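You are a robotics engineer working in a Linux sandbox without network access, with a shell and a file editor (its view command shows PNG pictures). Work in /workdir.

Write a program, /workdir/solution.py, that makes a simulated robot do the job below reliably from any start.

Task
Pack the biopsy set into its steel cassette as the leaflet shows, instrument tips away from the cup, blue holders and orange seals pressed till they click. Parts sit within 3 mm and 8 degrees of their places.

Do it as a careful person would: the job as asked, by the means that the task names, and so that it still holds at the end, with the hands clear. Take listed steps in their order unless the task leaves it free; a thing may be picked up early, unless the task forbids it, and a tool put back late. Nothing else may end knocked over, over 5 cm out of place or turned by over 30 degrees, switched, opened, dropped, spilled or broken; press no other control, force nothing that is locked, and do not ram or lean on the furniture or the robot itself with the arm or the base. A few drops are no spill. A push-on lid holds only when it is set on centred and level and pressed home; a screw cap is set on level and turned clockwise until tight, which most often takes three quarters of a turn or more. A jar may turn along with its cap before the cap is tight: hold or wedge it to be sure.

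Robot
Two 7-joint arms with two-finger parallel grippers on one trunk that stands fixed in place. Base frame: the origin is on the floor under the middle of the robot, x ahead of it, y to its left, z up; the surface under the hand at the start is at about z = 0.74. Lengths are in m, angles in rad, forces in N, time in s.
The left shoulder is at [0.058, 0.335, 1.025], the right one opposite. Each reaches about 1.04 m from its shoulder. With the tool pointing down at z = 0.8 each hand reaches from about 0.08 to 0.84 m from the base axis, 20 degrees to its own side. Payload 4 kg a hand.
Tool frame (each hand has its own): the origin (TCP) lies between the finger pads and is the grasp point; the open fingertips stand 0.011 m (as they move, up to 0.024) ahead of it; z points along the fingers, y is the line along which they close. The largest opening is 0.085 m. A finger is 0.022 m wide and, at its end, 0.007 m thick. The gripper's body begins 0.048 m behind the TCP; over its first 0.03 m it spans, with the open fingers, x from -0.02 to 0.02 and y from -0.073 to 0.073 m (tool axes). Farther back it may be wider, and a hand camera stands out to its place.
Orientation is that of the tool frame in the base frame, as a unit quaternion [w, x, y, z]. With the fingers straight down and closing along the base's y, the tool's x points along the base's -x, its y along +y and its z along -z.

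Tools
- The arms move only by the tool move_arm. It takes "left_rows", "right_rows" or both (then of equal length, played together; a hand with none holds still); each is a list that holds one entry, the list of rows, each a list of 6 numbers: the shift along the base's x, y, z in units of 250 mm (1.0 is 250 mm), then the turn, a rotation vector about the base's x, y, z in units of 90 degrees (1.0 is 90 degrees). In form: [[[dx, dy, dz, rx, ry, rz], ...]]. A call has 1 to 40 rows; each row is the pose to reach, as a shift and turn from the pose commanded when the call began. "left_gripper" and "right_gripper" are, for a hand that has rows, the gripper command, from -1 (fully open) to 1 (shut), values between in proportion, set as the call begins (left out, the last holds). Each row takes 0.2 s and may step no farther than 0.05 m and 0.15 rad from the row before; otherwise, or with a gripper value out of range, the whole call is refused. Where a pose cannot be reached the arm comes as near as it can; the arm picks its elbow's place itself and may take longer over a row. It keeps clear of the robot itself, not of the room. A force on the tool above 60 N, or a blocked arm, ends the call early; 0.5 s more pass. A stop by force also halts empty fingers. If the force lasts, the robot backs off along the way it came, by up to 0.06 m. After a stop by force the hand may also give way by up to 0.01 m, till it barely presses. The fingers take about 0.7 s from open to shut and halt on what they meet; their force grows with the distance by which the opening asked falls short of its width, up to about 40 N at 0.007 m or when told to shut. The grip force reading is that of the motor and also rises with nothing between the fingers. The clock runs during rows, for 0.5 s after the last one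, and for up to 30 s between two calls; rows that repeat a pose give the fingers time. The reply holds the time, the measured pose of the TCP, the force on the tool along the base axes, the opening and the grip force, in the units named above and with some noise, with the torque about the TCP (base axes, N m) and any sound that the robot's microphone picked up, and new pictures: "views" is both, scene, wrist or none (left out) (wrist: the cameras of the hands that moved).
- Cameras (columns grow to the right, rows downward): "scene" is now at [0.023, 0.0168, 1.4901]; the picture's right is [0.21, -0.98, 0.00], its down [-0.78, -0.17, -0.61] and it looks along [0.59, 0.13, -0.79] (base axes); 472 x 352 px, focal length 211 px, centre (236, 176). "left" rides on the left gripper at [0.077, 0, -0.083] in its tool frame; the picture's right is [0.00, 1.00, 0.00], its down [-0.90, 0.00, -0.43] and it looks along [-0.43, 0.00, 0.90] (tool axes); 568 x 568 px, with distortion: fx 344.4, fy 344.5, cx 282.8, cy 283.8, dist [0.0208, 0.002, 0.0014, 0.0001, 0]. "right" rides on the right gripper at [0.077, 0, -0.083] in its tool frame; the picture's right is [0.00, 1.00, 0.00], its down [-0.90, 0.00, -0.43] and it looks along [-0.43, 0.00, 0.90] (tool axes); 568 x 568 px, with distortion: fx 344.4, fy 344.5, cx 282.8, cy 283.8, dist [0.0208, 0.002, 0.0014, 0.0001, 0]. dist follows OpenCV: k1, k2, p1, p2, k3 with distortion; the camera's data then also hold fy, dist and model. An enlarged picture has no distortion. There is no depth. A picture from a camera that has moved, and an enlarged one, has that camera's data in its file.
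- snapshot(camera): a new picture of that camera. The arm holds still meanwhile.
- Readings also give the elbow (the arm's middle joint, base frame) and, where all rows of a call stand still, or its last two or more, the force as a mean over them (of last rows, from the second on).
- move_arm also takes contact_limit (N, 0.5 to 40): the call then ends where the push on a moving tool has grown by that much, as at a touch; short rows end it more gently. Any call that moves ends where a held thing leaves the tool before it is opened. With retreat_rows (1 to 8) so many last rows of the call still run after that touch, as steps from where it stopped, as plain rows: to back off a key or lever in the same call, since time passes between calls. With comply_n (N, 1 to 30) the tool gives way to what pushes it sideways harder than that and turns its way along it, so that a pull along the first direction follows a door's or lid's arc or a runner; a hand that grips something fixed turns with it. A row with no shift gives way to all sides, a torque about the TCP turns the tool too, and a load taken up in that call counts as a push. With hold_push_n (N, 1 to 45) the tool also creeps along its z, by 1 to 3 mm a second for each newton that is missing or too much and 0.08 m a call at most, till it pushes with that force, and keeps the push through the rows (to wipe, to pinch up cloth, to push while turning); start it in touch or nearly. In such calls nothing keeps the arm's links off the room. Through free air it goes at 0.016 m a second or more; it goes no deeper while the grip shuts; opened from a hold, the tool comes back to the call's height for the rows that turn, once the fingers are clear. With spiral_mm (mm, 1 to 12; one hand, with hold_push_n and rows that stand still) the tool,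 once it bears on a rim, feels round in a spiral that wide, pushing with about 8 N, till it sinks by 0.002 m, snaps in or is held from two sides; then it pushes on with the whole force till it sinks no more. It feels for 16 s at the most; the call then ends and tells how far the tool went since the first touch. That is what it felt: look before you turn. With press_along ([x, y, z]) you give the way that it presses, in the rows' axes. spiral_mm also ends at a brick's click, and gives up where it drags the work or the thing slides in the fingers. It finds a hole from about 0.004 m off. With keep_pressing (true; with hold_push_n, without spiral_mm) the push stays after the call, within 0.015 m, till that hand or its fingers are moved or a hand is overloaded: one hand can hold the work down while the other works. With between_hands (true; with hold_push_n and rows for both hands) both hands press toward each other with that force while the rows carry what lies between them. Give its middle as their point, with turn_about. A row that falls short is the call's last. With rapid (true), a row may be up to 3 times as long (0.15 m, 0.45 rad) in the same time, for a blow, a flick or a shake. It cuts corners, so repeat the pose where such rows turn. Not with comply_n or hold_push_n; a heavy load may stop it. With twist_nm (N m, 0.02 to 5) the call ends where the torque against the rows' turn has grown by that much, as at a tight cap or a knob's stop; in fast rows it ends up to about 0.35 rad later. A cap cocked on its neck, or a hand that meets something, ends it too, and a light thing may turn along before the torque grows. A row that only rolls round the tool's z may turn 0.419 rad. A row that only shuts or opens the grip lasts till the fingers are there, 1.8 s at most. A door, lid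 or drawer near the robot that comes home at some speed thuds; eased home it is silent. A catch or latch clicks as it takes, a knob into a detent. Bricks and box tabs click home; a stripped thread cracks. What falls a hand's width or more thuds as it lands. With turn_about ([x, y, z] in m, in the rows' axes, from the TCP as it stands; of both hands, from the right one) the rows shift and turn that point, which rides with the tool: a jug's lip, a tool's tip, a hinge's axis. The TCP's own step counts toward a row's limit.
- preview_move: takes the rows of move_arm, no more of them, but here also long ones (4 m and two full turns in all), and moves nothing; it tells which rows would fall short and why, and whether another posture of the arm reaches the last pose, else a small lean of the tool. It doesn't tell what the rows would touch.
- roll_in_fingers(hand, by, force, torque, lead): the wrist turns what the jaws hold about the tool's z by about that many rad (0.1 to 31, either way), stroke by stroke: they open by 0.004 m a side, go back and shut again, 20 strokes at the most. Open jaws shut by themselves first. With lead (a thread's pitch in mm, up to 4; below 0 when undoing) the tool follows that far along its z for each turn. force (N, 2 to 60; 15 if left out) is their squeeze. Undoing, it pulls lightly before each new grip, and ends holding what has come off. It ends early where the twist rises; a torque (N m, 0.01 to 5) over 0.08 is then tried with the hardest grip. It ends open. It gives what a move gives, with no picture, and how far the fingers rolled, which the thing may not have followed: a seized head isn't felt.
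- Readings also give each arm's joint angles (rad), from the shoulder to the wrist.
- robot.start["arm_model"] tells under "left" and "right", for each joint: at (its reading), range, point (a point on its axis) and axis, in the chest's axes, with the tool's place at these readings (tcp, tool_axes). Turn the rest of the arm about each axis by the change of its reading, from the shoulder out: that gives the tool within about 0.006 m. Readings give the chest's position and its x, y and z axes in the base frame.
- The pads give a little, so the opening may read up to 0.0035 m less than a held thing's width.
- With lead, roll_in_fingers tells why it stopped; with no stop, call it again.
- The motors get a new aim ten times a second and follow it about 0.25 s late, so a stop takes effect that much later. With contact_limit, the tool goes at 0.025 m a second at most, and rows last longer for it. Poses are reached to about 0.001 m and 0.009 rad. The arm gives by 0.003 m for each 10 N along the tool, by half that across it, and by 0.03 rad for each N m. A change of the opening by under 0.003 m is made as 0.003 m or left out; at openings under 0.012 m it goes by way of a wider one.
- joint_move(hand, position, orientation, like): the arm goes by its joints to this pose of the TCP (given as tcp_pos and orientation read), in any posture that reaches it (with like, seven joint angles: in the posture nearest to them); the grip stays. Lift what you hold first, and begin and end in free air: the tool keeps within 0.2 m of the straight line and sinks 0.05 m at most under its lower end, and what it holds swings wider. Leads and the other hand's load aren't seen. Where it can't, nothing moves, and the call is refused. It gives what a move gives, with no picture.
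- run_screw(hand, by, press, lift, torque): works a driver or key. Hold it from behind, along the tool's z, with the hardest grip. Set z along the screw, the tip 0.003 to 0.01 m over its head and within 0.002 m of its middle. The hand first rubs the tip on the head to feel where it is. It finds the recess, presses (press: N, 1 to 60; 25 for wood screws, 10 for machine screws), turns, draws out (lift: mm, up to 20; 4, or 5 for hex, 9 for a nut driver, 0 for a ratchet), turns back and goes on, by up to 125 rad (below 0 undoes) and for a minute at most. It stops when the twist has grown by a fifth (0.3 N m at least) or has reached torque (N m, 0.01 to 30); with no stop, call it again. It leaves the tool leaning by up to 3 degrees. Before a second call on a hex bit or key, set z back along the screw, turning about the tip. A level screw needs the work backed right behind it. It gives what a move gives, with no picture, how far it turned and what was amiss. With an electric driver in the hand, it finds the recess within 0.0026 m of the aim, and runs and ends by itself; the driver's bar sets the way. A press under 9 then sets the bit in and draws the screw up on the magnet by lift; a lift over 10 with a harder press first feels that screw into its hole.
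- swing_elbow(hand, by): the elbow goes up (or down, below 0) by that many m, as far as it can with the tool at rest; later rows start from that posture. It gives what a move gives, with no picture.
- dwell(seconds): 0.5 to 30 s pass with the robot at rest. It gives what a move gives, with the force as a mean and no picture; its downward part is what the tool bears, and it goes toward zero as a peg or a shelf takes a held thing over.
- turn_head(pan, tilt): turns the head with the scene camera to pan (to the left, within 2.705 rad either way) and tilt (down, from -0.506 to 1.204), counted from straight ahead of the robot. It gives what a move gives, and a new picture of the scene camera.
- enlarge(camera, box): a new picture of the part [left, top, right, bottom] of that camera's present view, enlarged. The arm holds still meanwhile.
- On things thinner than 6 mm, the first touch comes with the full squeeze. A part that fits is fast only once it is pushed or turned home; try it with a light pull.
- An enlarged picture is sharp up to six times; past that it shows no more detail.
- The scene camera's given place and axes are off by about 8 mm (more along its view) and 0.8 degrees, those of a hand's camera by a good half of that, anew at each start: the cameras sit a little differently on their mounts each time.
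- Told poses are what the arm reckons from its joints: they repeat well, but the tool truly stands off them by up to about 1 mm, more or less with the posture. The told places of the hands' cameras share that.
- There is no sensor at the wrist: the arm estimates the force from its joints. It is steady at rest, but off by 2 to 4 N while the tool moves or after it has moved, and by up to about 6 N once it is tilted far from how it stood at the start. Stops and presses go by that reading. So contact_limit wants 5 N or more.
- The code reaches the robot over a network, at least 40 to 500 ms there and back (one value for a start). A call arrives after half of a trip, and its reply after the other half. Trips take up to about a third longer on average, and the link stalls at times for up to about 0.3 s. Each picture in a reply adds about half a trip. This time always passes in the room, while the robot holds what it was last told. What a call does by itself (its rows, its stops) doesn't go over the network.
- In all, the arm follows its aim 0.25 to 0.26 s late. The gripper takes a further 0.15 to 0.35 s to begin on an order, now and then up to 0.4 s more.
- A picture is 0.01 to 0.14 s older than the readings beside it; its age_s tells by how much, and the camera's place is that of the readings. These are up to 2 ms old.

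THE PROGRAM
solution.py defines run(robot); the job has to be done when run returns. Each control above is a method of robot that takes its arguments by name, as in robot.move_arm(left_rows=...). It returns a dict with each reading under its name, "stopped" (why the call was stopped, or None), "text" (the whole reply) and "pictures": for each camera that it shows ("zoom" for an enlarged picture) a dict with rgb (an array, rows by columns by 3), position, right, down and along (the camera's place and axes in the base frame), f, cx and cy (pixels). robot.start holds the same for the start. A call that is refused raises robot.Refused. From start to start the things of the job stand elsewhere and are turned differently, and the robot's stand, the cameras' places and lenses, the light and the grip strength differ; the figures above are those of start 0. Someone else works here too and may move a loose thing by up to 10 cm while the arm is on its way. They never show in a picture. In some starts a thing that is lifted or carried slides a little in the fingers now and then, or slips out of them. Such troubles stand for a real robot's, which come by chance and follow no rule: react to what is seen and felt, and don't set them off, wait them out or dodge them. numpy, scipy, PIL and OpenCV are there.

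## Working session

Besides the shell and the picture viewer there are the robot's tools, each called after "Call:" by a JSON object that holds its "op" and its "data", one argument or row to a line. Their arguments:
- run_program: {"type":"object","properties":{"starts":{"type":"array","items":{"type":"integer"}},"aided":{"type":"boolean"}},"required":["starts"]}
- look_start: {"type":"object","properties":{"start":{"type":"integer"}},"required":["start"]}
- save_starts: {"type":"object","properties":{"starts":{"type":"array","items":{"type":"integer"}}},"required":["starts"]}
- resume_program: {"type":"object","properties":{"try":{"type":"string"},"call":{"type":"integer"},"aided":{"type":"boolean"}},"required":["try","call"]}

Start 0 reads:
time: 0.0
left_tcp_pos: [0.4504, 0.3048, 1.0821]
left_orientation: [0.0, 0.0, 1.0, 0.0]
left_ft_force: [0.0, 0.0, 0.0]
left_wrist_torque: [0.0, 0.0, 0.0]
left_gripper_width: 0.0851
left_grasp_force: 0.0
left_joint angles: [-0.337, 0.229, -0.51, 1.513, 0.112, 1.429, 2.964]
left_elbow: [0.1451, 0.366, 1.435]
right_tcp_pos: [0.5295, -0.1228, 1.0129]
right_orientation: [0.0, 0.0, 1.0, 0.0]
right_ft_force: [0.0, 0.0, 0.0]
right_wrist_torque: [0.0, 0.0, 0.0]
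right_gripper_width: 0.0851
right_grasp_force: 0.2
right_joint angles: [0.096, 0.578, -0.572, 1.265, 0.305, 1.382, 2.494]
right_elbow: [0.2869, -0.315, 1.379]
chest position: [-0.0001, 0.0001, 1.0248]
chest axes: [[1.0, 0.0, 0.0], [0.0, 1.0, 0.0], [0.0, 0.0, 1.0]]
head pan, tilt: [0.209, 0.918]
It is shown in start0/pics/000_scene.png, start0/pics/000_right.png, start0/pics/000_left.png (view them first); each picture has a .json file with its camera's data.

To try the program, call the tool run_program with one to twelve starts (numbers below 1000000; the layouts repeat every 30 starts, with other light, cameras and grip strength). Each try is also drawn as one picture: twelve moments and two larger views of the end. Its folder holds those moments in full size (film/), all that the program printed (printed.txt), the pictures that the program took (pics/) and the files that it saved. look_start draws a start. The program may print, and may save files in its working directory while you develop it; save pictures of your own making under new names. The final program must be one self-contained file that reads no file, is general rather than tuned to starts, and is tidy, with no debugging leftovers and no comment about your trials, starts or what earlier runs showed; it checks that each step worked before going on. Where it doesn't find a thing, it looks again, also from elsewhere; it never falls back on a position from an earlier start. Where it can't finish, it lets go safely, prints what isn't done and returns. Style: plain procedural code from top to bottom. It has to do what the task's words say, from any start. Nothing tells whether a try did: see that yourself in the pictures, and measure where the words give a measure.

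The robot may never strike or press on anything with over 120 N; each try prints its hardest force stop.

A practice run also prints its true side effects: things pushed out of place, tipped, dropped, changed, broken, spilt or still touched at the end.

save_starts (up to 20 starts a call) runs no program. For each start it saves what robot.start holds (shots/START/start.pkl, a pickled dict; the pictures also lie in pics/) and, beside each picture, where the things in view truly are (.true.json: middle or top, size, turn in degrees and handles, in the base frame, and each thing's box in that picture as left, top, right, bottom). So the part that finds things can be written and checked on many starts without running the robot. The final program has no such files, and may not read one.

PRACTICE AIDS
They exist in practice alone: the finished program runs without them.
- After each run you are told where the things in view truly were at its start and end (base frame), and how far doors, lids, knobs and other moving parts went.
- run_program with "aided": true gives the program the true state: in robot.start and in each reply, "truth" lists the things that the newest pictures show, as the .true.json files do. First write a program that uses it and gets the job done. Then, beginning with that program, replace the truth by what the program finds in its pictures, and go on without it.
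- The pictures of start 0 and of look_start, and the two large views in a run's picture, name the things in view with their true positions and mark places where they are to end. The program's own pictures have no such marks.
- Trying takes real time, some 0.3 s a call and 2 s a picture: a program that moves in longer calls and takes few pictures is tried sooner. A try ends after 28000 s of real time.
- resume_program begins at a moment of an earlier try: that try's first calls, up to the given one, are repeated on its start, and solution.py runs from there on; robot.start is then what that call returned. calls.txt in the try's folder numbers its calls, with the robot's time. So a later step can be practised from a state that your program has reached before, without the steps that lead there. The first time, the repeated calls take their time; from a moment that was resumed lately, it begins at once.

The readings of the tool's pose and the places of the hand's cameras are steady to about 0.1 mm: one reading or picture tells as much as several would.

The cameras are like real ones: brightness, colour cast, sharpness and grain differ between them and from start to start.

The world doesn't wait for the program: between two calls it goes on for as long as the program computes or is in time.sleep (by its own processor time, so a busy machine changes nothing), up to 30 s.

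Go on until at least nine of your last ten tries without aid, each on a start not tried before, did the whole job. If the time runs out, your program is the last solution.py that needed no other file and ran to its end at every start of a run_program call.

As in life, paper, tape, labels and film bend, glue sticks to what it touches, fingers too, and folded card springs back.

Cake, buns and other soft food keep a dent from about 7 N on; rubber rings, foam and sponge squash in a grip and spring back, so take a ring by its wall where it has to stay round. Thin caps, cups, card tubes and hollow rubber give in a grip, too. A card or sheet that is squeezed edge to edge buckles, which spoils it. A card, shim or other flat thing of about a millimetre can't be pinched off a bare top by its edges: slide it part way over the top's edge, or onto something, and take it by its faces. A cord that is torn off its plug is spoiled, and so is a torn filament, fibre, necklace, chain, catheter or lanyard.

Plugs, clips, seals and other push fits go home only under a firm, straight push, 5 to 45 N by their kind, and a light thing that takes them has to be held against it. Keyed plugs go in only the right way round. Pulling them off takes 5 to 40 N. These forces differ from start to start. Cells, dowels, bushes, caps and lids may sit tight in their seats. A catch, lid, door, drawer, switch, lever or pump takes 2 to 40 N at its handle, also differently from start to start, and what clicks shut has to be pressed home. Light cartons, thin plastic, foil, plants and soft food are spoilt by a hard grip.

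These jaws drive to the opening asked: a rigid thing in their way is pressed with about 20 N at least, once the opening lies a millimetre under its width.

```bash
cd /workdir && ls -laR . | head -50 && cat start0/pics/*.json && nproc && free -g && python3 -c "import cv2, numpy, scipy; print(cv2.__version__, numpy.__version__, scipy.__version__)"
```

```text
.:
total 16
drwxr-xr-x  4 agent agent 4096 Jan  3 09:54 .
drwxr-xr-x 22 root  root  4096 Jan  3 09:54 ..
drwxr-xr-x  2 agent agent 4096 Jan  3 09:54 pics
drwxr-xr-x  3 agent agent 4096 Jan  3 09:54 start0

./pics:
total 8
drwxr-xr-x 2 agent agent 4096 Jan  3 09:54 .
drwxr-xr-x 4 agent agent 4096 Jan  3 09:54 ..

./start0:
total 12
drwxr-xr-x 3 agent agent 4096 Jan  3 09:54 .
drwxr-xr-x 4 agent agent 4096 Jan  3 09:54 ..
drwxr-xr-x 2 agent agent 4096 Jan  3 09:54 pics

./start0/pics:
total 968
drwxr-xr-x 2 agent agent   4096 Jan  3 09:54 .
drwxr-xr-x 3 agent agent   4096 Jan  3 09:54 ..
-rw-r--r-- 1 agent agent    268 Jan  1  1970 000_left.json
-rw-r--r-- 1 agent agent 373510 Jan  1  1970 000_left.png
-rw-r--r-- 1 agent agent    273 Jan  1  1970 000_right.json
-rw-r--r-- 1 agent agent 351431 Jan  1  1970 000_right.png
-rw-r--r-- 1 agent agent    195 Jan  1  1970 000_scene.json
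-rw-r--r-- 1 agent agent 241295 Jan  1  1970 000_scene.png
{"position": [0.3726, 0.3053, 1.1657], "right": [-0.0007, 1.0, 0.0023], "down": [0.9029, -0.0004, 0.43], "along": [0.43, 0.0024, -0.9029], "f": 344.4, "cx": 282.8, "cy": 283.8, "fy": 344.5, "dist": [0.0208, 0.002, 0.0014, 0.0001, 0], "model": "radial", "age_s": 0.094}{"position": [0.4514, -0.1211, 1.0954], "right": [-0.0003, 1.0, 0.0028], "down": [0.9027, -0.0009, 0.4304], "along": [0.4304, 0.0027, -0.9027], "f": 344.4, "cx": 282.8, "cy": 283.8, "fy": 344.5, "dist": [0.0208, 0.002, 0.0014, 0.0001, 0], "model": "radial", "age_s": 0.111}{"position": [0.023, 0.0168, 1.4901], "right": [0.2076, -0.9782, 0.0], "down": [-0.7776, -0.165, -0.6067], "along": [0.5935, 0.126, -0.7949], "f": 211.1, "cx": 236.0, "cy": 176.0, "age_s": 0.112}2
               total        used        free      shared  buff/cache   available
Mem:               3           0           3           0           0           3
Swap:              0           0           0
4.12.0 2.3.5 1.16.1
```

View /workdir/start0/pics/000_scene.png

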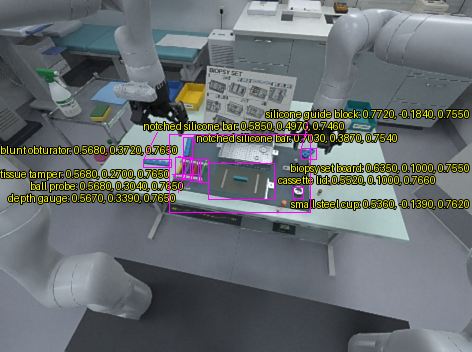

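View /workdir/start0/pics/000_right.png

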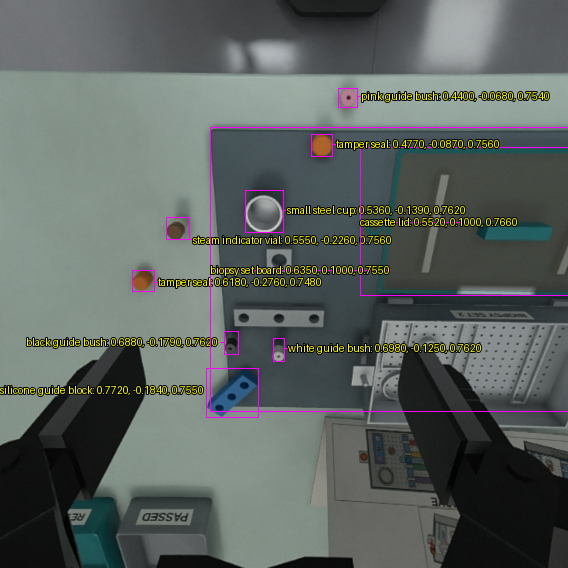

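View /workdir/start0/pics/000_left.png

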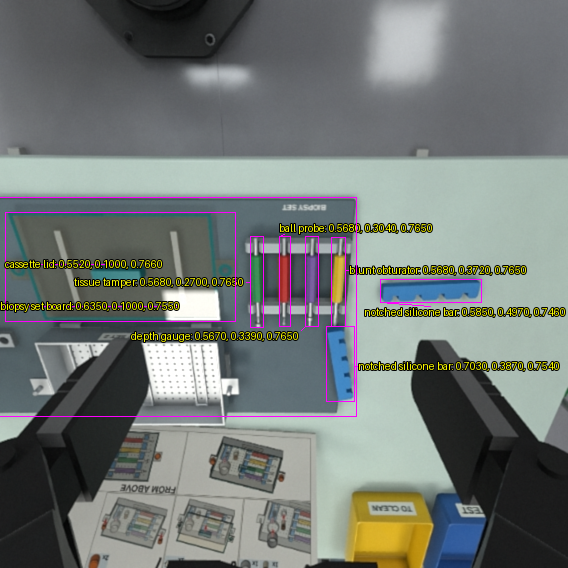

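Call:
{"op": "save_starts", "data": {
  "starts": [0,1,2,3,4,5,6,7,8,9]
}}

```text
shots/0: start.pkl, pics/000_scene.true.json, pics/000_right.true.json, pics/000_left.true.json
shots/1: start.pkl, pics/000_scene.true.json, pics/000_right.true.json, pics/000_left.true.json
shots/2: start.pkl, pics/000_scene.true.json, pics/000_right.true.json, pics/000_left.true.json
shots/3: start.pkl, pics/000_scene.true.json, pics/000_right.true.json, pics/000_left.true.json
shots/4: start.pkl, pics/000_scene.true.json, pics/000_right.true.json, pics/000_left.true.json
shots/5: start.pkl, pics/000_scene.true.json, pics/000_right.true.json, pics/000_left.true.json
shots/6: start.pkl, pics/000_scene.true.json, pics/000_right.true.json, pics/000_left.true.json
shots/7: start.pkl, pics/000_scene.true.json, pics/000_right.true.json, pics/000_left.true.json
shots/8: start.pkl, pics/000_scene.true.json, pics/000_right.true.json, pics/000_left.true.json
shots/9: start.pkl, pics/000_scene.true.json, pics/000_right.true.json, pics/000_left.true.json
```

```bash
cd /workdir && ls -R shots/0 && for f in shots/0/pics/*.true.json; do echo $f; cat $f; echo; done; python3 -c "
import pickle
s=pickle.load(open('shots/0/start.pkl','rb'))
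for k,v in s.items():
    if k=='pictures':
        for c,p in v.items(): print(c,{a:(b.shape if a=='rgb' else b) for a,b in p.items()})
    else: print(k,v)
"
```

```text
shots/0:
pics
start.pkl

shots/0/pics:
000_left.json
000_left.png
000_left.true.json
000_right.json
000_right.png
000_right.true.json
000_scene.json
000_scene.png
000_scene.true.json
shots/0/pics/000_left.true.json
{"time_s": 0.0, "things": [{"name": "ball probe", "centre": [0.568, 0.304, 0.765], "size": [0.123, 0.014, 0.014], "yaw": 180.0, "tilt": 15, "foot_top_z": [0.756, 0.773], "box": [279, 236, 290, 326]}, {"name": "blunt obturator", "centre": [0.568, 0.372, 0.765], "size": [0.123, 0.014, 0.014], "yaw": 180.0, "tilt": 15, "foot_top_z": [0.756, 0.773], "box": [331, 237, 345, 326]}, {"name": "tissue tamper", "centre": [0.568, 0.27, 0.765], "size": [0.123, 0.014, 0.014], "yaw": 180.0, "tilt": 15, "foot_top_z": [0.756, 0.773], "box": [250, 236, 263, 327]}, {"name": "depth gauge", "centre": [0.567, 0.339, 0.765], "size": [0.123, 0.014, 0.014], "yaw": -180.0, "tilt": 15, "foot_top_z": [0.756, 0.773], "box": [305, 236, 318, 326]}, {"name": "white guide bush", "centre": [0.698, -0.125, 0.762], "size": [0.013, 0.013, 0.029], "yaw": -74.0, "tilt": 0, "foot_top_z": [0.748, 0.777]}, {"name": "black guide bush", "centre": [0.688, -0.179, 0.762], "size": [0.013, 0.013, 0.029], "yaw": -104.0, "tilt": 0, "foot_top_z": [0.748, 0.777]}, {"name": "pink guide bush", "centre": [0.44, -0.068, 0.754], "size": [0.013, 0.013, 0.029], "yaw": -98.0, "tilt": 0, "foot_top_z": [0.74, 0.769]}, {"name": "small steel cup", "centre": [0.536, -0.139, 0.762], "size": [0.036, 0.036, 0.028], "yaw": -21.0, "tilt": 0, "foot_top_z": [0.748, 0.776]}, {"name": "steam indicator vial", "centre": [0.555, -0.226, 0.756], "size": [0.016, 0.016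, 0.032], "yaw": 132.0, "tilt": 0, "foot_top_z": [0.74, 0.772]}, {"name": "cassette lid", "centre": [0.552, 0.1, 0.766], "size": [0.284, 0.146, 0.021], "yaw": -90.0, "tilt": 0, "foot_top_z": [0.756, 0.777], "box": [7, 212, 235, 321]}, {"name": "notched silicone bar", "centre": [0.585, 0.497, 0.746], "size": [0.012, 0.124, 0.023], "yaw": -177.0, "tilt": 90, "foot_top_z": [0.74, 0.752], "box": [380, 279, 481, 302]}, {"name": "notched silicone bar", "centre": [0.703, 0.387, 0.754], "size": [0.012, 0.124, 0.023], "yaw": -51.0, "tilt": 90, "foot_top_z": [0.748, 0.76], "box": [326, 326, 354, 401]}, {"name": "silicone guide block", "centre": [0.772, -0.184, 0.755], "size": [0.024, 0.072, 0.015], "yaw": -132.0, "tilt": 0, "foot_top_z": [0.748, 0.763]}, {"name": "tamper seal", "centre": [0.477, -0.087, 0.756], "size": [0.018, 0.018, 0.017], "yaw": 2.0, "tilt": 0, "foot_top_z": [0.748, 0.765]}, {"name": "tamper seal", "centre": [0.618, -0.276, 0.748], "size": [0.018, 0.018, 0.017], "yaw": 166.0, "tilt": 0, "foot_top_z": [0.74, 0.757]}, {"name": "biopsy set board", "centre": [0.635, 0.1, 0.755], "size": [0.58, 0.34, 0.031], "yaw": -90.0, "tilt": 0, "foot_top_z": [0.74, 0.771], "box": [-4, 197, 356, 416]}]}
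shots/0/pics/000_right.true.json
{"time_s": 0.0, "things": [{"name": "ball probe", "centre": [0.568, 0.304, 0.765], "size": [0.123, 0.014, 0.014], "yaw": 180.0, "tilt": 15, "foot_top_z": [0.756, 0.773]}, {"name": "blunt obturator", "centre": [0.568, 0.372, 0.765], "size": [0.123, 0.014, 0.014], "yaw": 180.0, "tilt": 15, "foot_top_z": [0.756, 0.773]}, {"name": "tissue tamper", "centre": [0.568, 0.27, 0.765], "size": [0.123, 0.014, 0.014], "yaw": 180.0, "tilt": 15, "foot_top_z": [0.756, 0.773]}, {"name": "depth gauge", "centre": [0.567, 0.339, 0.765], "size": [0.123, 0.014, 0.014], "yaw": -180.0, "tilt": 15, "foot_top_z": [0.756, 0.773]}, {"name": "white guide bush", "centre": [0.698, -0.125, 0.762], "size": [0.013, 0.013, 0.029], "yaw": -74.0, "tilt": 0, "foot_top_z": [0.748, 0.777], "box": [273, 338, 284, 361]}, {"name": "black guide bush", "centre": [0.688, -0.179, 0.762], "size": [0.013, 0.013, 0.029], "yaw": -104.0, "tilt": 0, "foot_top_z": [0.748, 0.777], "box": [224, 331, 238, 354]}, {"name": "pink guide bush", "centre": [0.44, -0.068, 0.754], "size": [0.013, 0.013, 0.029], "yaw": -98.0, "tilt": 0, "foot_top_z": [0.74, 0.769], "box": [338, 88, 357, 107]}, {"name": "small steel cup", "centre": [0.536, -0.139, 0.762], "size": [0.036, 0.036, 0.028], "yaw": -21.0, "tilt": 0, "foot_top_z": [0.748, 0.776], "box": [245, 190, 283, 232]}, {"name": "steam indicator vial", "centre": [0.555, -0.226, 0.756], "size": [0.016, 0.016, 0.032], "yaw": 132.0, "tilt": 0, "foot_top_z": [0.74, 0.772], "box": [166, 217, 189, 239]}, {"name": "cassette lid", "centre": [0.552, 0.1, 0.766], "size": [0.284, 0.146, 0.021], "yaw": -90.0, "tilt": 0, "foot_top_z": [0.756, 0.777], "box": [360, 147, 569, 295]}, {"name": "notched silicone bar", "centre": [0.585, 0.497, 0.746], "size": [0.012, 0.124, 0.023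], "yaw": -177.0, "tilt": 90, "foot_top_z": [0.74, 0.752]}, {"name": "notched silicone bar", "centre": [0.703, 0.387, 0.754], "size": [0.012, 0.124, 0.023], "yaw": -51.0, "tilt": 90, "foot_top_z": [0.748, 0.76]}, {"name": "silicone guide block", "centre": [0.772, -0.184, 0.755], "size": [0.024, 0.072, 0.015], "yaw": -132.0, "tilt": 0, "foot_top_z": [0.748, 0.763], "box": [206, 368, 258, 417]}, {"name": "tamper seal", "centre": [0.477, -0.087, 0.756], "size": [0.018, 0.018, 0.017], "yaw": 2.0, "tilt": 0, "foot_top_z": [0.748, 0.765], "box": [311, 134, 332, 156]}, {"name": "tamper seal", "centre": [0.618, -0.276, 0.748], "size": [0.018, 0.018, 0.017], "yaw": 166.0, "tilt": 0, "foot_top_z": [0.74, 0.757], "box": [132, 270, 154, 291]}, {"name": "biopsy set board", "centre": [0.635, 0.1, 0.755], "size": [0.58, 0.34, 0.031], "yaw": -90.0, "tilt": 0, "foot_top_z": [0.74, 0.771], "box": [210, 127, 570, 411]}]}
shots/0/pics/000_scene.true.json
{"time_s": 0.0, "things": [{"name": "ball probe", "centre": [0.568, 0.304, 0.765], "size": [0.123, 0.014, 0.014], "yaw": 180.0, "tilt": 15, "foot_top_z": [0.756, 0.773], "box": [190, 159, 200, 181]}, {"name": "blunt obturator", "centre": [0.568, 0.372, 0.765], "size": [0.123, 0.014, 0.014], "yaw": 180.0, "tilt": 15, "foot_top_z": [0.756, 0.773], "box": [175, 157, 185, 178]}, {"name": "tissue tamper", "centre": [0.568, 0.27, 0.765], "size": [0.123, 0.014, 0.014], "yaw": 180.0, "tilt": 15, "foot_top_z": [0.756, 0.773], "box": [198, 159, 208, 182]}, {"name": "depth gauge", "centre": [0.567, 0.339, 0.765], "size": [0.123, 0.014, 0.014], "yaw": -180.0, "tilt": 15, "foot_top_z": [0.756, 0.773], "box": [182, 158, 192, 179]}, {"name": "white guide bush", "centre": [0.698, -0.125, 0.762], "size": [0.013, 0.013, 0.029], "yaw": -74.0, "tilt": 0, "foot_top_z":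 [0.748, 0.777]}, {"name": "black guide bush", "centre": [0.688, -0.179, 0.762], "size": [0.013, 0.013, 0.029], "yaw": -104.0, "tilt": 0, "foot_top_z": [0.748, 0.777]}, {"name": "pink guide bush", "centre": [0.44, -0.068, 0.754], "size": [0.013, 0.013, 0.029], "yaw": -98.0, "tilt": 0, "foot_top_z": [0.74, 0.769]}, {"name": "small steel cup", "centre": [0.536, -0.139, 0.762], "size": [0.036, 0.036, 0.028], "yaw": -21.0, "tilt": 0, "foot_top_z": [0.748, 0.776], "box": [293, 187, 303, 198]}, {"name": "steam indicator vial", "centre": [0.555, -0.226, 0.756], "size": [0.016, 0.016, 0.032], "yaw": 132.0, "tilt": 0, "foot_top_z": [0.74, 0.772]}, {"name": "cassette lid", "centre": [0.552, 0.1, 0.766], "size": [0.284, 0.146, 0.021], "yaw": -90.0, "tilt": 0, "foot_top_z": [0.756, 0.777], "box": [207, 163, 274, 199]}, {"name": "notched silicone bar", "centre": [0.585, 0.497, 0.746], "size": [0.012, 0.124, 0.023], "yaw": -177.0, "tilt": 90, "foot_top_z": [0.74, 0.752], "box": [143, 159, 171, 167]}, {"name": "notched silicone bar", "centre": [0.703, 0.387, 0.754], "size": [0.012, 0.124, 0.023], "yaw": -51.0, "tilt": 90, "foot_top_z": [0.748, 0.76], "box": [183, 137, 192, 157]}, {"name": "silicone guide block", "centre": [0.772, -0.184, 0.755], "size": [0.024, 0.072, 0.015], "yaw": -132.0, "tilt": 0, "foot_top_z": [0.748, 0.763], "box": [301, 148, 316, 159]}, {"name": "tamper seal", "centre": [0.477, -0.087, 0.756], "size": [0.018, 0.018, 0.017], "yaw": 2.0, "tilt": 0, "foot_top_z": [0.748, 0.765]}, {"name": "tamper seal", "centre": [0.618, -0.276, 0.748], "size": [0.018, 0.018, 0.017], "yaw": 166.0, "tilt": 0, "foot_top_z": [0.74, 0.757]}, {"name": "biopsy set board", "centre": [0.635, 0.1, 0.755], "size": [0.58, 0.34, 0.031], "yaw": -90.0, "tilt": 0, "foot_top_z": [0.74, 0.771], "box":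 [169, 134, 310, 212]}]}
stopped None
text time: 0.0
left_tcp_pos: [0.4504, 0.3048, 1.0821]
left_orientation: [0.0, 0.0, 1.0, 0.0]
left_ft_force: [0.0, 0.0, 0.0]
left_wrist_torque: [0.0, 0.0, 0.0]
left_gripper_width: 0.0851
left_grasp_force: 0.0
left_joint angles: [-0.337, 0.229, -0.51, 1.513, 0.112, 1.429, 2.964]
left_elbow: [0.1451, 0.366, 1.435]
right_tcp_pos: [0.5295, -0.1228, 1.0129]
right_orientation: [0.0, 0.0, 1.0, 0.0]
right_ft_force: [0.0, 0.0, 0.0]
right_wrist_torque: [0.0, 0.0, 0.0]
right_gripper_width: 0.0851
right_grasp_force: 0.2
right_joint angles: [0.096, 0.578, -0.572, 1.265, 0.305, 1.382, 2.494]
right_elbow: [0.2869, -0.315, 1.379]
chest position: [-0.0001, 0.0001, 1.0248]
chest axes: [[1.0, 0.0, 0.0], [0.0, 1.0, 0.0], [0.0, 0.0, 1.0]]
head pan, tilt: [0.209, 0.918]
time 0.0
left_tcp_pos [0.4504, 0.3048, 1.0821]
left_orientation [0.0, 0.0, 1.0, 0.0]
left_ft_force [0.0, 0.0, 0.0]
left_wrist_torque [0.0, 0.0, 0.0]
left_gripper_width 0.0851
left_grasp_force 0.0
left_joint angles [-0.337, 0.229, -0.51, 1.513, 0.112, 1.429, 2.964]
left_elbow [0.1451, 0.366, 1.435]
right_tcp_pos [0.5295, -0.1228, 1.0129]
right_orientation [0.0, 0.0, 1.0, 0.0]
right_ft_force [0.0, 0.0, 0.0]
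right_wrist_torque [0.0, 0.0, 0.0]
right_gripper_width 0.0851
right_grasp_force 0.2
right_joint angles [0.096, 0.578, -0.572, 1.265, 0.305, 1.382, 2.494]
right_elbow [0.2869, -0.315, 1.379]
chest position [-0.0001, 0.0001, 1.0248]
chest axes [[1.0, 0.0, 0.0], [0.0, 1.0, 0.0], [0.0, 0.0, 1.0]]
head pan, tilt [0.209, 0.918]
scene {'position': array([0.023 , 0.0168, 1.4901]), 'right': array([ 0.2076, -0.9782,  0.    ]), 'down': array([-0.7776, -0.165 , -0.6067]), 'along': array([ 0.5935,  0.126 , -0.7949]), 'f': 211.1, 'cx': 236.0, 'cy': 176.0, 'age_s': 0.112, 'rgb': (352, 472, 3)}
right {'position': array([ 0.4514, -0.1211,  1.0954]), 'right': array([-3.0e-04,  1.0e+00,  2.8e-03]), 'down': array([ 9.027e-01, -9.000e-04,  4.304e-01]), 'along': array([ 0.4304,  0.0027, -0.9027]), 'f': 344.4, 'cx': 282.8, 'cy': 283.8, 'fy': 344.5, 'dist': array([0.0208, 0.002 , 0.0014, 0.0001, 0.    ]), 'model': 'radial', 'age_s': 0.111, 'rgb': (568, 568, 3)}
left {'position': array([0.3726, 0.3053, 1.1657]), 'right': array([-7.0e-04,  1.0e+00,  2.3e-03]), 'down': array([ 9.029e-01, -4.000e-04,  4.300e-01]), 'along': array([ 0.43  ,  0.0024, -0.9029]), 'f': 344.4, 'cx': 282.8, 'cy': 283.8, 'fy': 344.5, 'dist': array([0.0208, 0.002 , 0.0014, 0.0001, 0.    ]), 'model': 'radial', 'age_s': 0.094, 'rgb': (568, 568, 3)}
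arm_model {'left': {'at': [-0.33667, 0.22864, -0.51016, 1.51337, 0.11257, 1.42925, 2.96305], 'range': [[-3.05433, 3.05433], [-2.19911, 2.19911], [-3.05433, 3.05433], [0.03491, 2.53073], [-3.05433, 3.05433], [-2.04204, 2.04204], [-3.05433, 3.05433]], 'point': [[0.06, 0.33, -0.1284], [0.0582, 0.3351, 0.0], [0.1011, 0.3568, 0.2049], [0.1451, 0.3663, 0.4105], [0.3471, 0.3235, 0.3817], [0.4503, 0.3047, 0.3667], [0.4502, 0.3047, 0.1993]], 'axis': [[0.0, 0.0, -1.0], [-0.3304, 0.9438, 0.0], [0.2139, 0.0749, 0.974], [0.1606, 0.9808, -0.1107], [0.9743, -0.1755, -0.1415], [0.1774, 0.9841, 0.0005], [-0.0004, 0.0005, -1.0]], 'slides': [False, False, False, False, False, False, False], 'tcp': [0.4502, 0.3047, 0.0572], 'tool_axes': [[-1.0, -0.0003, 0.0004], [-0.0003, 1.0, 0.0005], [-0.0004, 0.0005, -1.0]]}, 'right': {'at': [0.09512, 0.5784, -0.5716, 1.26467, 0.30526, 1.38317, 2.4932], 'range': [[-3.05433, 3.05433], [-2.19911, 2.19911], [-3.05433, 3.05433], [0.03491, 2.53073], [-3.05433, 3.05433], [-2.04204, 2.04204], [-3.05433, 3.05433]], 'point': [[0.06, -0.33, -0.1284], [0.0605, -0.3354, 0.0], [0.1756, -0.3308, 0.1762], [0.2867, -0.3148, 0.3542], [0.4466, -0.1861, 0.3174], [0.5295, -0.1231, 0.2977], [0.5294, -0.1229, 0.1302]], 'axis': [[0.0, 0.0, 1.0], [-0.0951, 0.9955, 0.0], [-0.5442, -0.052, -0.8374], [-0.5309, 0.7941, 0.2957], [-0.7834, -0.593, 0.1859], [-0.6035, 0.7974, 0.0004], [-0.0003, -0.0007, 1.0]], 'slides': [False, False, False, False, False, False, False], 'tcp': [0.5295, -0.1228, -0.0118], 'tool_axes': [[-1.0, 0.0005, -0.0003], [0.0005, 1.0, 0.0007], [0.0003, 0.0007, -1.0]]}}
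```

```bash
cd /workdir && cat > tab.py <<'E'
import json,sys,glob
for s in sorted(int(p.split('/')[1]) for p in glob.glob('shots/*')):
    if len(sys.argv)>1 and str(s) not in sys.argv[1:]: continue
    t=json.load(open(f'shots/{s}/pics/000_scene.true.json'))['things']
    print('start',s)
    for o in t: print('   ',o['name'],o['centre'],o['size'],o['yaw'],o['tilt'],o['foot_top_z'])
E
python3 tab.py 1 2 3 4
python3 -c "
import cv2,numpy as np
rows=[]
for s in range(1,7):
    a=[cv2.imread(f'shots/{s}/pics/000_{c}.png') for c in ('left','right','scene')]
    a[2]=cv2.resize(a[2],(762,568))
    rows.append(np.hstack(a))
cv2.imwrite('m1.png',np.vstack(rows[:3]));cv2.imwrite('m2.png',np.vstack(rows[3:]))
"
```

```text
start 1
    ball probe [0.518, 0.204, 0.765] [0.123, 0.014, 0.014] 180.0 15 [0.756, 0.773]
    blunt obturator [0.518, 0.272, 0.765] [0.123, 0.014, 0.014] 180.0 15 [0.756, 0.773]
    tissue tamper [0.518, 0.17, 0.765] [0.123, 0.014, 0.014] 180.0 15 [0.756, 0.773]
    depth gauge [0.517, 0.239, 0.765] [0.123, 0.014, 0.014] -180.0 15 [0.756, 0.773]
    white guide bush [0.637, -0.269, 0.762] [0.013, 0.013, 0.029] -70.0 0 [0.748, 0.777]
    black guide bush [0.698, -0.305, 0.746] [0.013, 0.013, 0.029] 3.0 86 [0.736, 0.755]
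    pink guide bush [0.388, 0.012, 0.754] [0.013, 0.013, 0.029] 171.0 0 [0.74, 0.769]
    small steel cup [0.645, -0.189, 0.762] [0.036, 0.036, 0.028] -73.0 0 [0.748, 0.776]
    steam indicator vial [0.469, -0.241, 0.764] [0.016, 0.016, 0.032] 176.0 0 [0.748, 0.78]
    cassette lid [0.502, 0.0, 0.766] [0.284, 0.146, 0.021] -90.0 0 [0.756, 0.777]
    notched silicone bar [0.407, 0.241, 0.752] [0.012, 0.124, 0.023] 180.0 76 [0.74, 0.765]
    notched silicone bar [0.689, 0.246, 0.754] [0.012, 0.124, 0.023] 140.0 90 [0.748, 0.76]
    silicone guide block [0.695, -0.255, 0.755] [0.024, 0.072, 0.015] -90.0 0 [0.748, 0.763]
    tamper seal [0.834, -0.301, 0.748] [0.018, 0.018, 0.017] -116.0 0 [0.74, 0.757]
    tamper seal [0.531, -0.271, 0.756] [0.018, 0.018, 0.017] -179.0 0 [0.748, 0.765]
    biopsy set board [0.585, 0.0, 0.755] [0.58, 0.34, 0.031] -90.0 0 [0.74, 0.771]
start 2
    ball probe [0.518, 0.254, 0.765] [0.123, 0.014, 0.014] 180.0 15 [0.756, 0.773]
    blunt obturator [0.518, 0.322, 0.765] [0.123, 0.014, 0.014] 180.0 15 [0.756, 0.773]
    tissue tamper [0.518, 0.22, 0.765] [0.123, 0.014, 0.014] 180.0 15 [0.756, 0.773]
    depth gauge [0.517, 0.289, 0.765] [0.123, 0.014, 0.014] -180.0 15 [0.756, 0.773]
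    white guide bush [0.61, -0.175, 0.762] [0.013, 0.013, 0.029] -90.0 0 [0.748, 0.777]
    black guide bush [0.571, -0.251, 0.754] [0.013, 0.013, 0.029] -171.0 0 [0.74, 0.769]
    pink guide bush [0.492, -0.274, 0.754] [0.013, 0.013, 0.029] -139.0 0 [0.74, 0.769]
    small steel cup [0.835, -0.27, 0.754] [0.036, 0.036, 0.028] 22.0 0 [0.74, 0.768]
    steam indicator vial [0.753, -0.218, 0.764] [0.016, 0.016, 0.032] 77.0 0 [0.748, 0.78]
    cassette lid [0.502, 0.05, 0.766] [0.284, 0.146, 0.021] -90.0 0 [0.756, 0.777]
    notched silicone bar [0.629, 0.365, 0.752] [0.012, 0.124, 0.023] 90.0 91 [0.74, 0.764]
    notched silicone bar [0.495, 0.462, 0.746] [0.012, 0.124, 0.023] -69.0 90 [0.74, 0.752]
    silicone guide block [0.695, -0.205, 0.755] [0.024, 0.072, 0.015] -90.0 0 [0.748, 0.763]
    tamper seal [0.399, -0.072, 0.748] [0.018, 0.018, 0.017] -176.0 0 [0.74, 0.757]
    tamper seal [0.465, -0.33, 0.748] [0.018, 0.018, 0.017] 138.0 0 [0.74, 0.757]
    biopsy set board [0.585, 0.05, 0.755] [0.58, 0.34, 0.031] -90.0 0 [0.74, 0.771]
start 3
    ball probe [0.518, 0.204, 0.765] [0.123, 0.014, 0.014] 180.0 15 [0.756, 0.773]
    blunt obturator [0.518, 0.272, 0.765] [0.123, 0.014, 0.014] 180.0 15 [0.756, 0.773]
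    tissue tamper [0.518, 0.17, 0.765] [0.123, 0.014, 0.014] 180.0 15 [0.756, 0.773]
    depth gauge [0.517, 0.239, 0.765] [0.123, 0.014, 0.014] -180.0 15 [0.756, 0.773]
    white guide bush [0.655, -0.22, 0.762] [0.013, 0.013, 0.029] -35.0 0 [0.748, 0.777]
    black guide bush [0.69, -0.297, 0.754] [0.013, 0.013, 0.029] 59.0 0 [0.74, 0.769]
    pink guide bush [0.404, -0.171, 0.754] [0.013, 0.013, 0.029] -131.0 0 [0.74, 0.769]
    small steel cup [0.723, -0.177, 0.762] [0.036, 0.036, 0.028] 75.0 0 [0.748, 0.776]
    steam indicator vial [0.4, -0.026, 0.756] [0.016, 0.016, 0.032] -43.0 0 [0.74, 0.772]
    cassette lid [0.502, 0.0, 0.766] [0.284, 0.146, 0.021] -90.0 0 [0.756, 0.777]
    notched silicone bar [0.389, 0.154, 0.746] [0.012, 0.124, 0.023] -8.0 90 [0.74, 0.752]
    notched silicone bar [0.657, 0.301, 0.753] [0.012, 0.124, 0.023] 90.0 91 [0.74, 0.766]
    silicone guide block [0.695, -0.255, 0.755] [0.024, 0.072, 0.015] -90.0 0 [0.748, 0.763]
    tamper seal [0.545, -0.33, 0.748] [0.018, 0.018, 0.017] 43.0 0 [0.74, 0.757]
    tamper seal [0.565, -0.379, 0.748] [0.018, 0.018, 0.017] 127.0 0 [0.74, 0.757]
    biopsy set board [0.585, 0.0, 0.755] [0.58, 0.34, 0.031] -90.0 0 [0.74, 0.771]
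start 4
    ball probe [0.568, 0.254, 0.765] [0.123, 0.014, 0.014] 180.0 15 [0.756, 0.773]
    blunt obturator [0.568, 0.322, 0.765] [0.123, 0.014, 0.014] 180.0 15 [0.756, 0.773]
    tissue tamper [0.568, 0.22, 0.765] [0.123, 0.014, 0.014] 180.0 15 [0.756, 0.773]
    depth gauge [0.567, 0.289, 0.765] [0.123, 0.014, 0.014] -180.0 15 [0.756, 0.773]
    white guide bush [0.66, -0.175, 0.762] [0.013, 0.013, 0.029] -90.0 0 [0.748, 0.777]
    black guide bush [0.675, -0.231, 0.762] [0.013, 0.013, 0.029] 171.0 0 [0.748, 0.777]
    pink guide bush [0.566, -0.312, 0.754] [0.013, 0.013, 0.029] -18.0 0 [0.74, 0.769]
    small steel cup [0.862, -0.29, 0.754] [0.036, 0.036, 0.028] 47.0 0 [0.74, 0.768]
    steam indicator vial [0.448, 0.056, 0.756] [0.016, 0.016, 0.032] 50.0 0 [0.74, 0.772]
    cassette lid [0.552, 0.05, 0.766] [0.284, 0.146, 0.021] -90.0 0 [0.756, 0.777]
    notched silicone bar [0.572, 0.425, 0.746] [0.012, 0.124, 0.023] -6.0 90 [0.74, 0.752]
    notched silicone bar [0.784, 0.424, 0.746] [0.012, 0.124, 0.023] -34.0 90 [0.74, 0.752]
    silicone guide block [0.745, -0.205, 0.755] [0.024, 0.072, 0.015] -90.0 0 [0.748, 0.763]
    tamper seal [0.438, 0.175, 0.748] [0.018, 0.018, 0.017] -148.0 0 [0.74, 0.757]
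    tamper seal [0.434, -0.144, 0.748] [0.018, 0.018, 0.017] -118.0 0 [0.74, 0.757]
    biopsy set board [0.635, 0.05, 0.755] [0.58, 0.34, 0.031] -90.0 0 [0.74, 0.771]
```

View /workdir/m1.png

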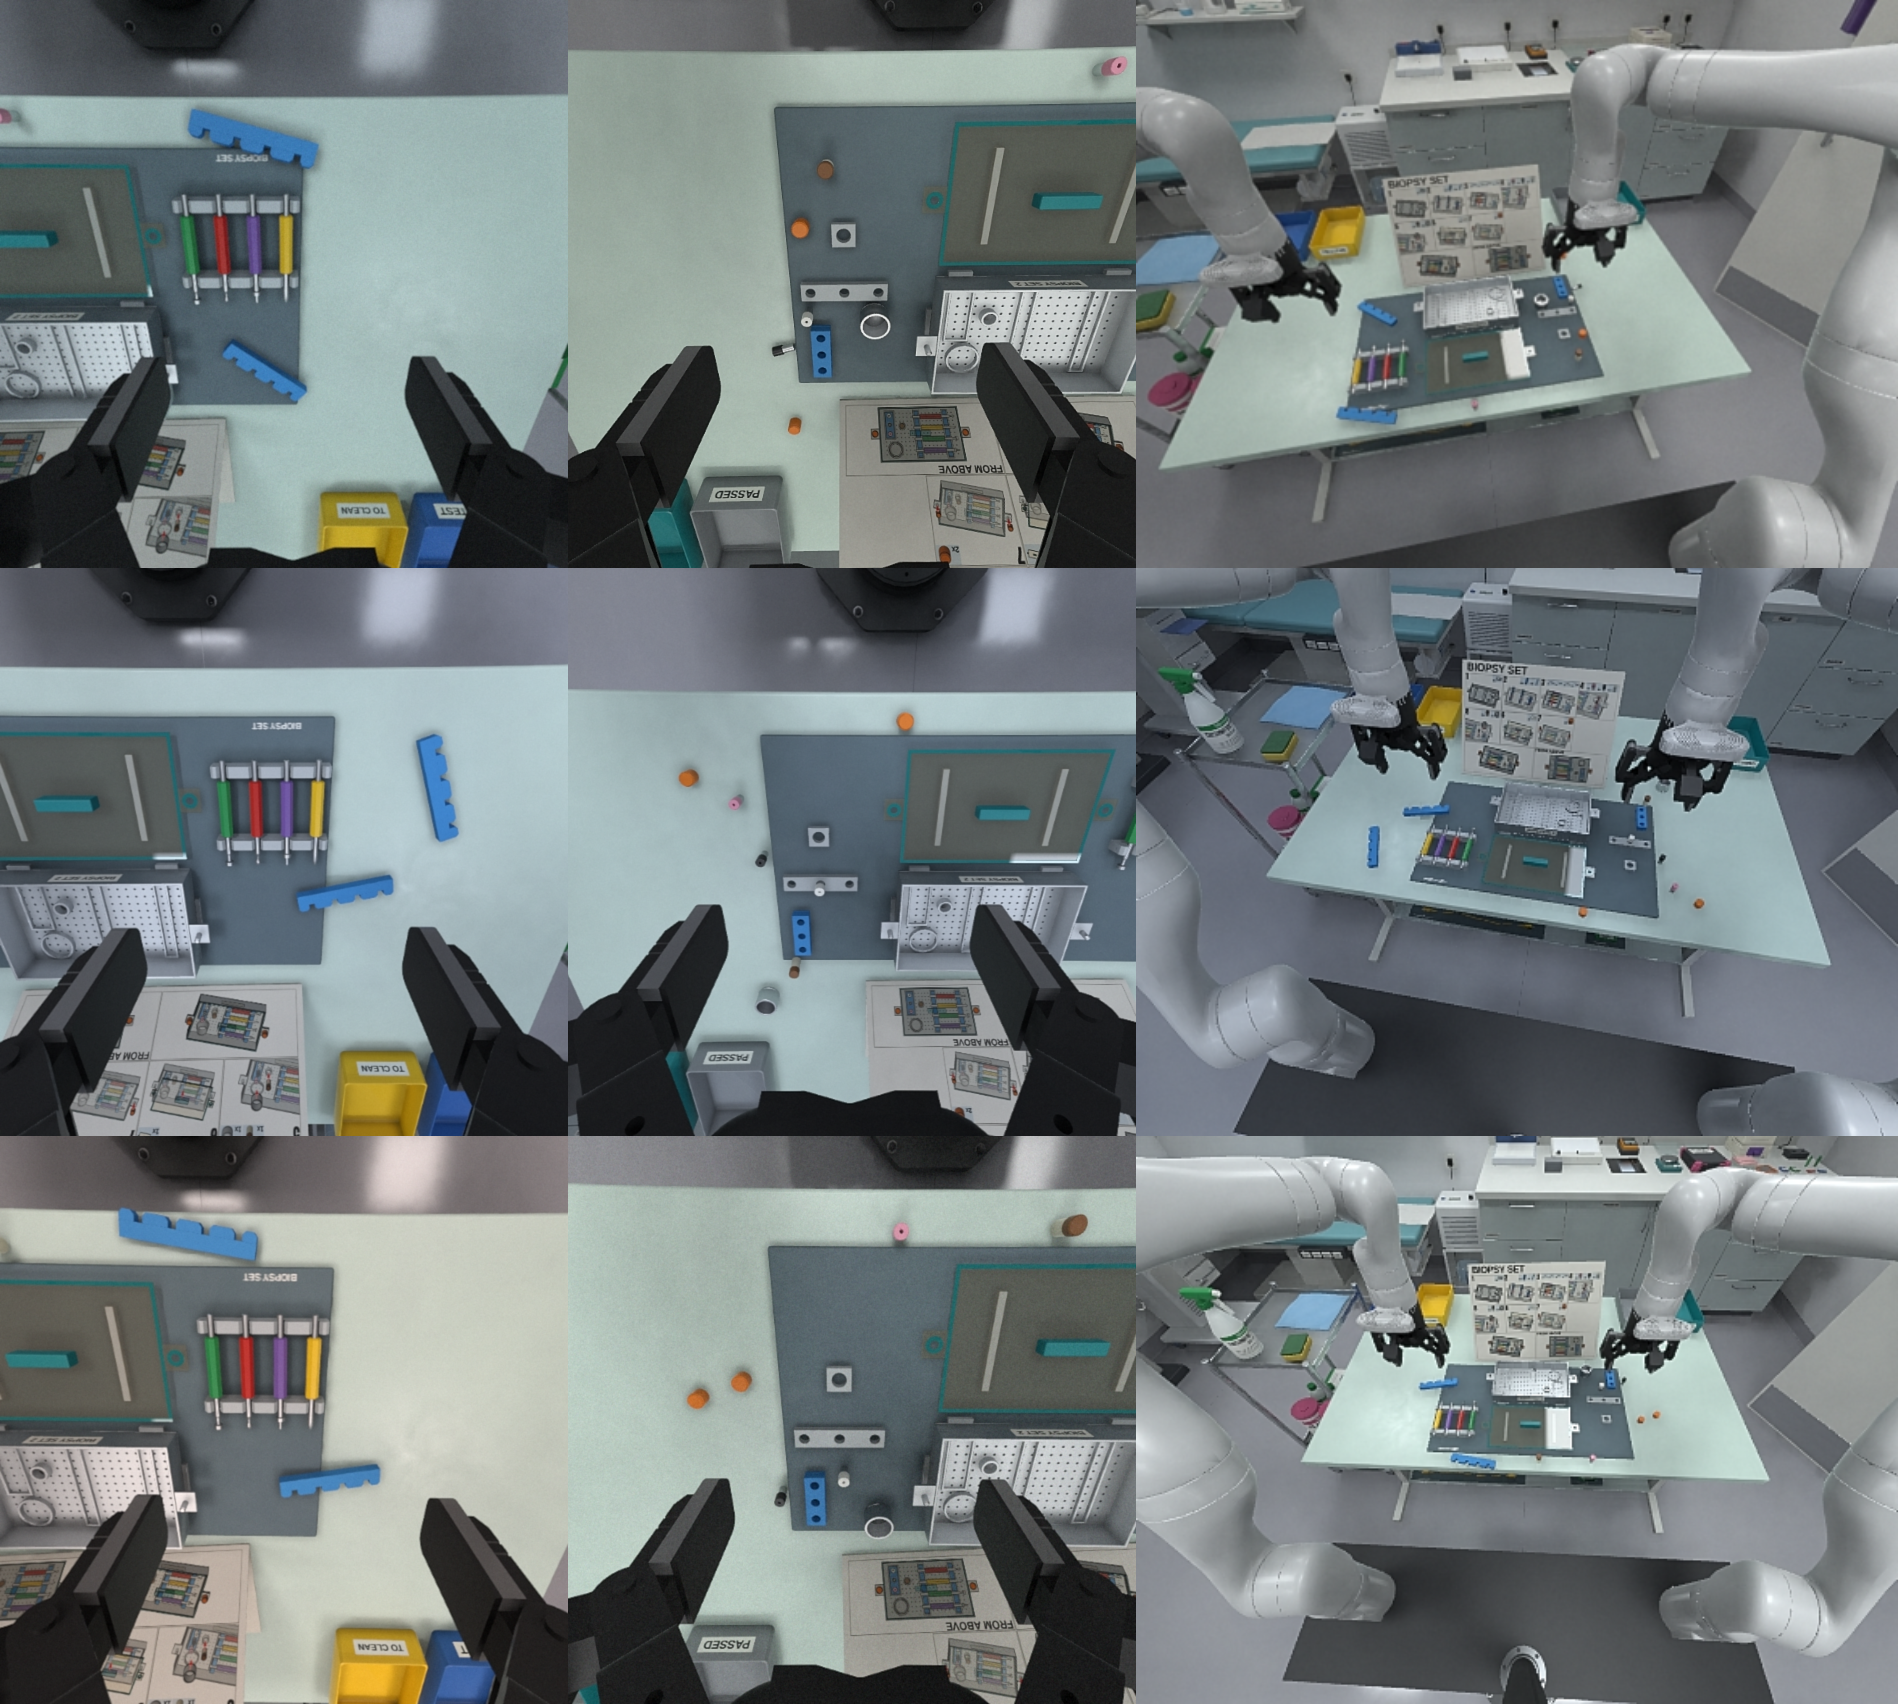

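```bash
cd /workdir && cat > solution.py <<'E'
import numpy as np
def run(robot):
    robot.turn_head(pan=0.1, tilt=0.68)
    r=robot.snapshot(camera="scene")
    robot.enlarge(camera="scene", box=[180,120,300,210])
    robot.enlarge(camera="scene", box=[185,125,245,170])
    robot.enlarge(camera="scene", box=[235,125,295,170])
    robot.enlarge(camera="scene", box=[185,160,245,205])
    robot.enlarge(camera="scene", box=[235,160,295,205])
E
```

```text
(no output)
```

Call:
{"op": "run_program", "data": {
  "starts": [0],
  "aided": true
}}

```text
start 0: the program ran to its end; ended at 2 s after 7 calls; force stops 0; side effects: none; picture: runs/002_start0/film.png
truly, at the start (base frame, m): ball probe middle [0.568, 0.304, 0.765], turned 180.0 degrees; blunt obturator middle [0.568, 0.372, 0.765], turned 180.0 degrees; tissue tamper middle [0.568, 0.27, 0.765], turned 180.0 degrees; depth gauge middle [0.567, 0.339, 0.765], turned -180.0 degrees; white guide bush middle [0.698, -0.125, 0.762], turned -74.0 degrees; black guide bush middle [0.688, -0.179, 0.762], turned -104.0 degrees; pink guide bush middle [0.44, -0.068, 0.754], turned -98.0 degrees; small steel cup middle [0.536, -0.139, 0.762], turned -21.0 degrees; steam indicator vial middle [0.555, -0.226, 0.756], turned 132.0 degrees; cassette lid middle [0.552, 0.1, 0.766], turned -90.0 degrees; notched silicone bar middle [0.585, 0.497, 0.746], turned -177.0 degrees; notched silicone bar middle [0.703, 0.387, 0.754], turned -51.0 degrees; silicone guide block middle [0.772, -0.184, 0.755], turned -132.0 degrees; tamper seal middle [0.477, -0.087, 0.756], turned 2.0 degrees; tamper seal middle [0.618, -0.276, 0.748], turned 166.0 degrees; biopsy set board middle [0.635, 0.1, 0.755],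 turned -90.0 degrees
truly, at the end (base frame, m): ball probe middle [0.568, 0.304, 0.765], turned 180.0 degrees; blunt obturator middle [0.568, 0.372, 0.765], turned 180.0 degrees; tissue tamper middle [0.568, 0.27, 0.765], turned 180.0 degrees; depth gauge middle [0.567, 0.339, 0.765], turned -180.0 degrees; white guide bush middle [0.698, -0.125, 0.762], turned -74.0 degrees; black guide bush middle [0.688, -0.179, 0.762], turned -104.0 degrees; pink guide bush middle [0.44, -0.068, 0.754], turned -98.0 degrees; small steel cup middle [0.536, -0.139, 0.762], turned -21.0 degrees; steam indicator vial middle [0.555, -0.226, 0.756], turned 132.0 degrees; cassette lid middle [0.552, 0.1, 0.766], turned -90.0 degrees; notched silicone bar middle [0.585, 0.497, 0.746], turned -177.0 degrees; notched silicone bar middle [0.703, 0.387, 0.754], turned -51.0 degrees; silicone guide block middle [0.772, -0.184, 0.755], turned -132.0 degrees; tamper seal middle [0.477, -0.087, 0.756], turned 2.0 degrees; tamper seal middle [0.618, -0.276, 0.748], turned 166.0 degrees; biopsy set board middle [0.635, 0.1, 0.755], turned -90.0 degrees
```

```bash
cd /workdir && ls -R runs/002_start0 && cat runs/002_start0/calls.txt && cat runs/002_start0/pics/*zoom*.json | head -c 1500
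```

```text
runs/002_start0:
calls.txt
film
film.png
pics
printed.txt
solution.py

runs/002_start0/film:
00_0s.png
01_0s.png
02_1s.png
03_1s.png
04_1s.png
05_1s.png
06_1s.png
07_1s.png
08_1s.png
09_1s.png
10_2s.png
11_2s.png

runs/002_start0/pics:
000_left.json
000_left.png
000_right.json
000_right.png
000_scene.json
000_scene.png
001_scene.json
001_scene.png
002_scene.json
002_scene.png
003_zoom.json
003_zoom.png
004_zoom.json
004_zoom.png
005_zoom.json
005_zoom.png
006_zoom.json
006_zoom.png
007_zoom.json
007_zoom.png
1 1.2 s turn_head
2 1.4 s snapshot
3 1.6 s enlarge
4 1.7 s enlarge
5 1.8 s enlarge
6 2.0 s enlarge
7 2.1 s enlarge
{"position": [0.0372, 0.0092, 1.5107], "right": [0.0985, -0.9951, 0.0], "down": [-0.6281, -0.0622, -0.7757], "along": [0.7719, 0.0764, -0.6311], "f": 825.7, "cx": 220.4, "cy": 219.0, "age_s": 0.101}{"position": [0.0372, 0.0092, 1.5107], "right": [0.0985, -0.9951, 0.0], "down": [-0.6281, -0.0622, -0.7757], "along": [0.7719, 0.0764, -0.6311], "f": 1651.4, "cx": 400.3, "cy": 398.9, "age_s": 0.108}{"position": [0.0372, 0.0092, 1.5107], "right": [0.0985, -0.9951, 0.0], "down": [-0.6281, -0.0622, -0.7757], "along": [0.7719, 0.0764, -0.6311], "f": 1651.4, "cx": 9.2, "cy": 398.9, "age_s": 0.115}{"position": [0.0372, 0.0092, 1.5107], "right": [0.0985, -0.9951, 0.0], "down": [-0.6281, -0.0622, -0.7757], "along": [0.7719, 0.0764, -0.6311], "f": 1651.4, "cx": 400.3, "cy": 125.2, "age_s": 0.119}{"position": [0.0372, 0.0092, 1.5107], "right": [0.0985, -0.9951, 0.0], "down": [-0.6281, -0.0622, -0.7757], "along": [0.7719, 0.0764, -0.6311], "f": 1651.4, "cx": 9.2, "cy": 125.2, "age_s": 0.103}
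```

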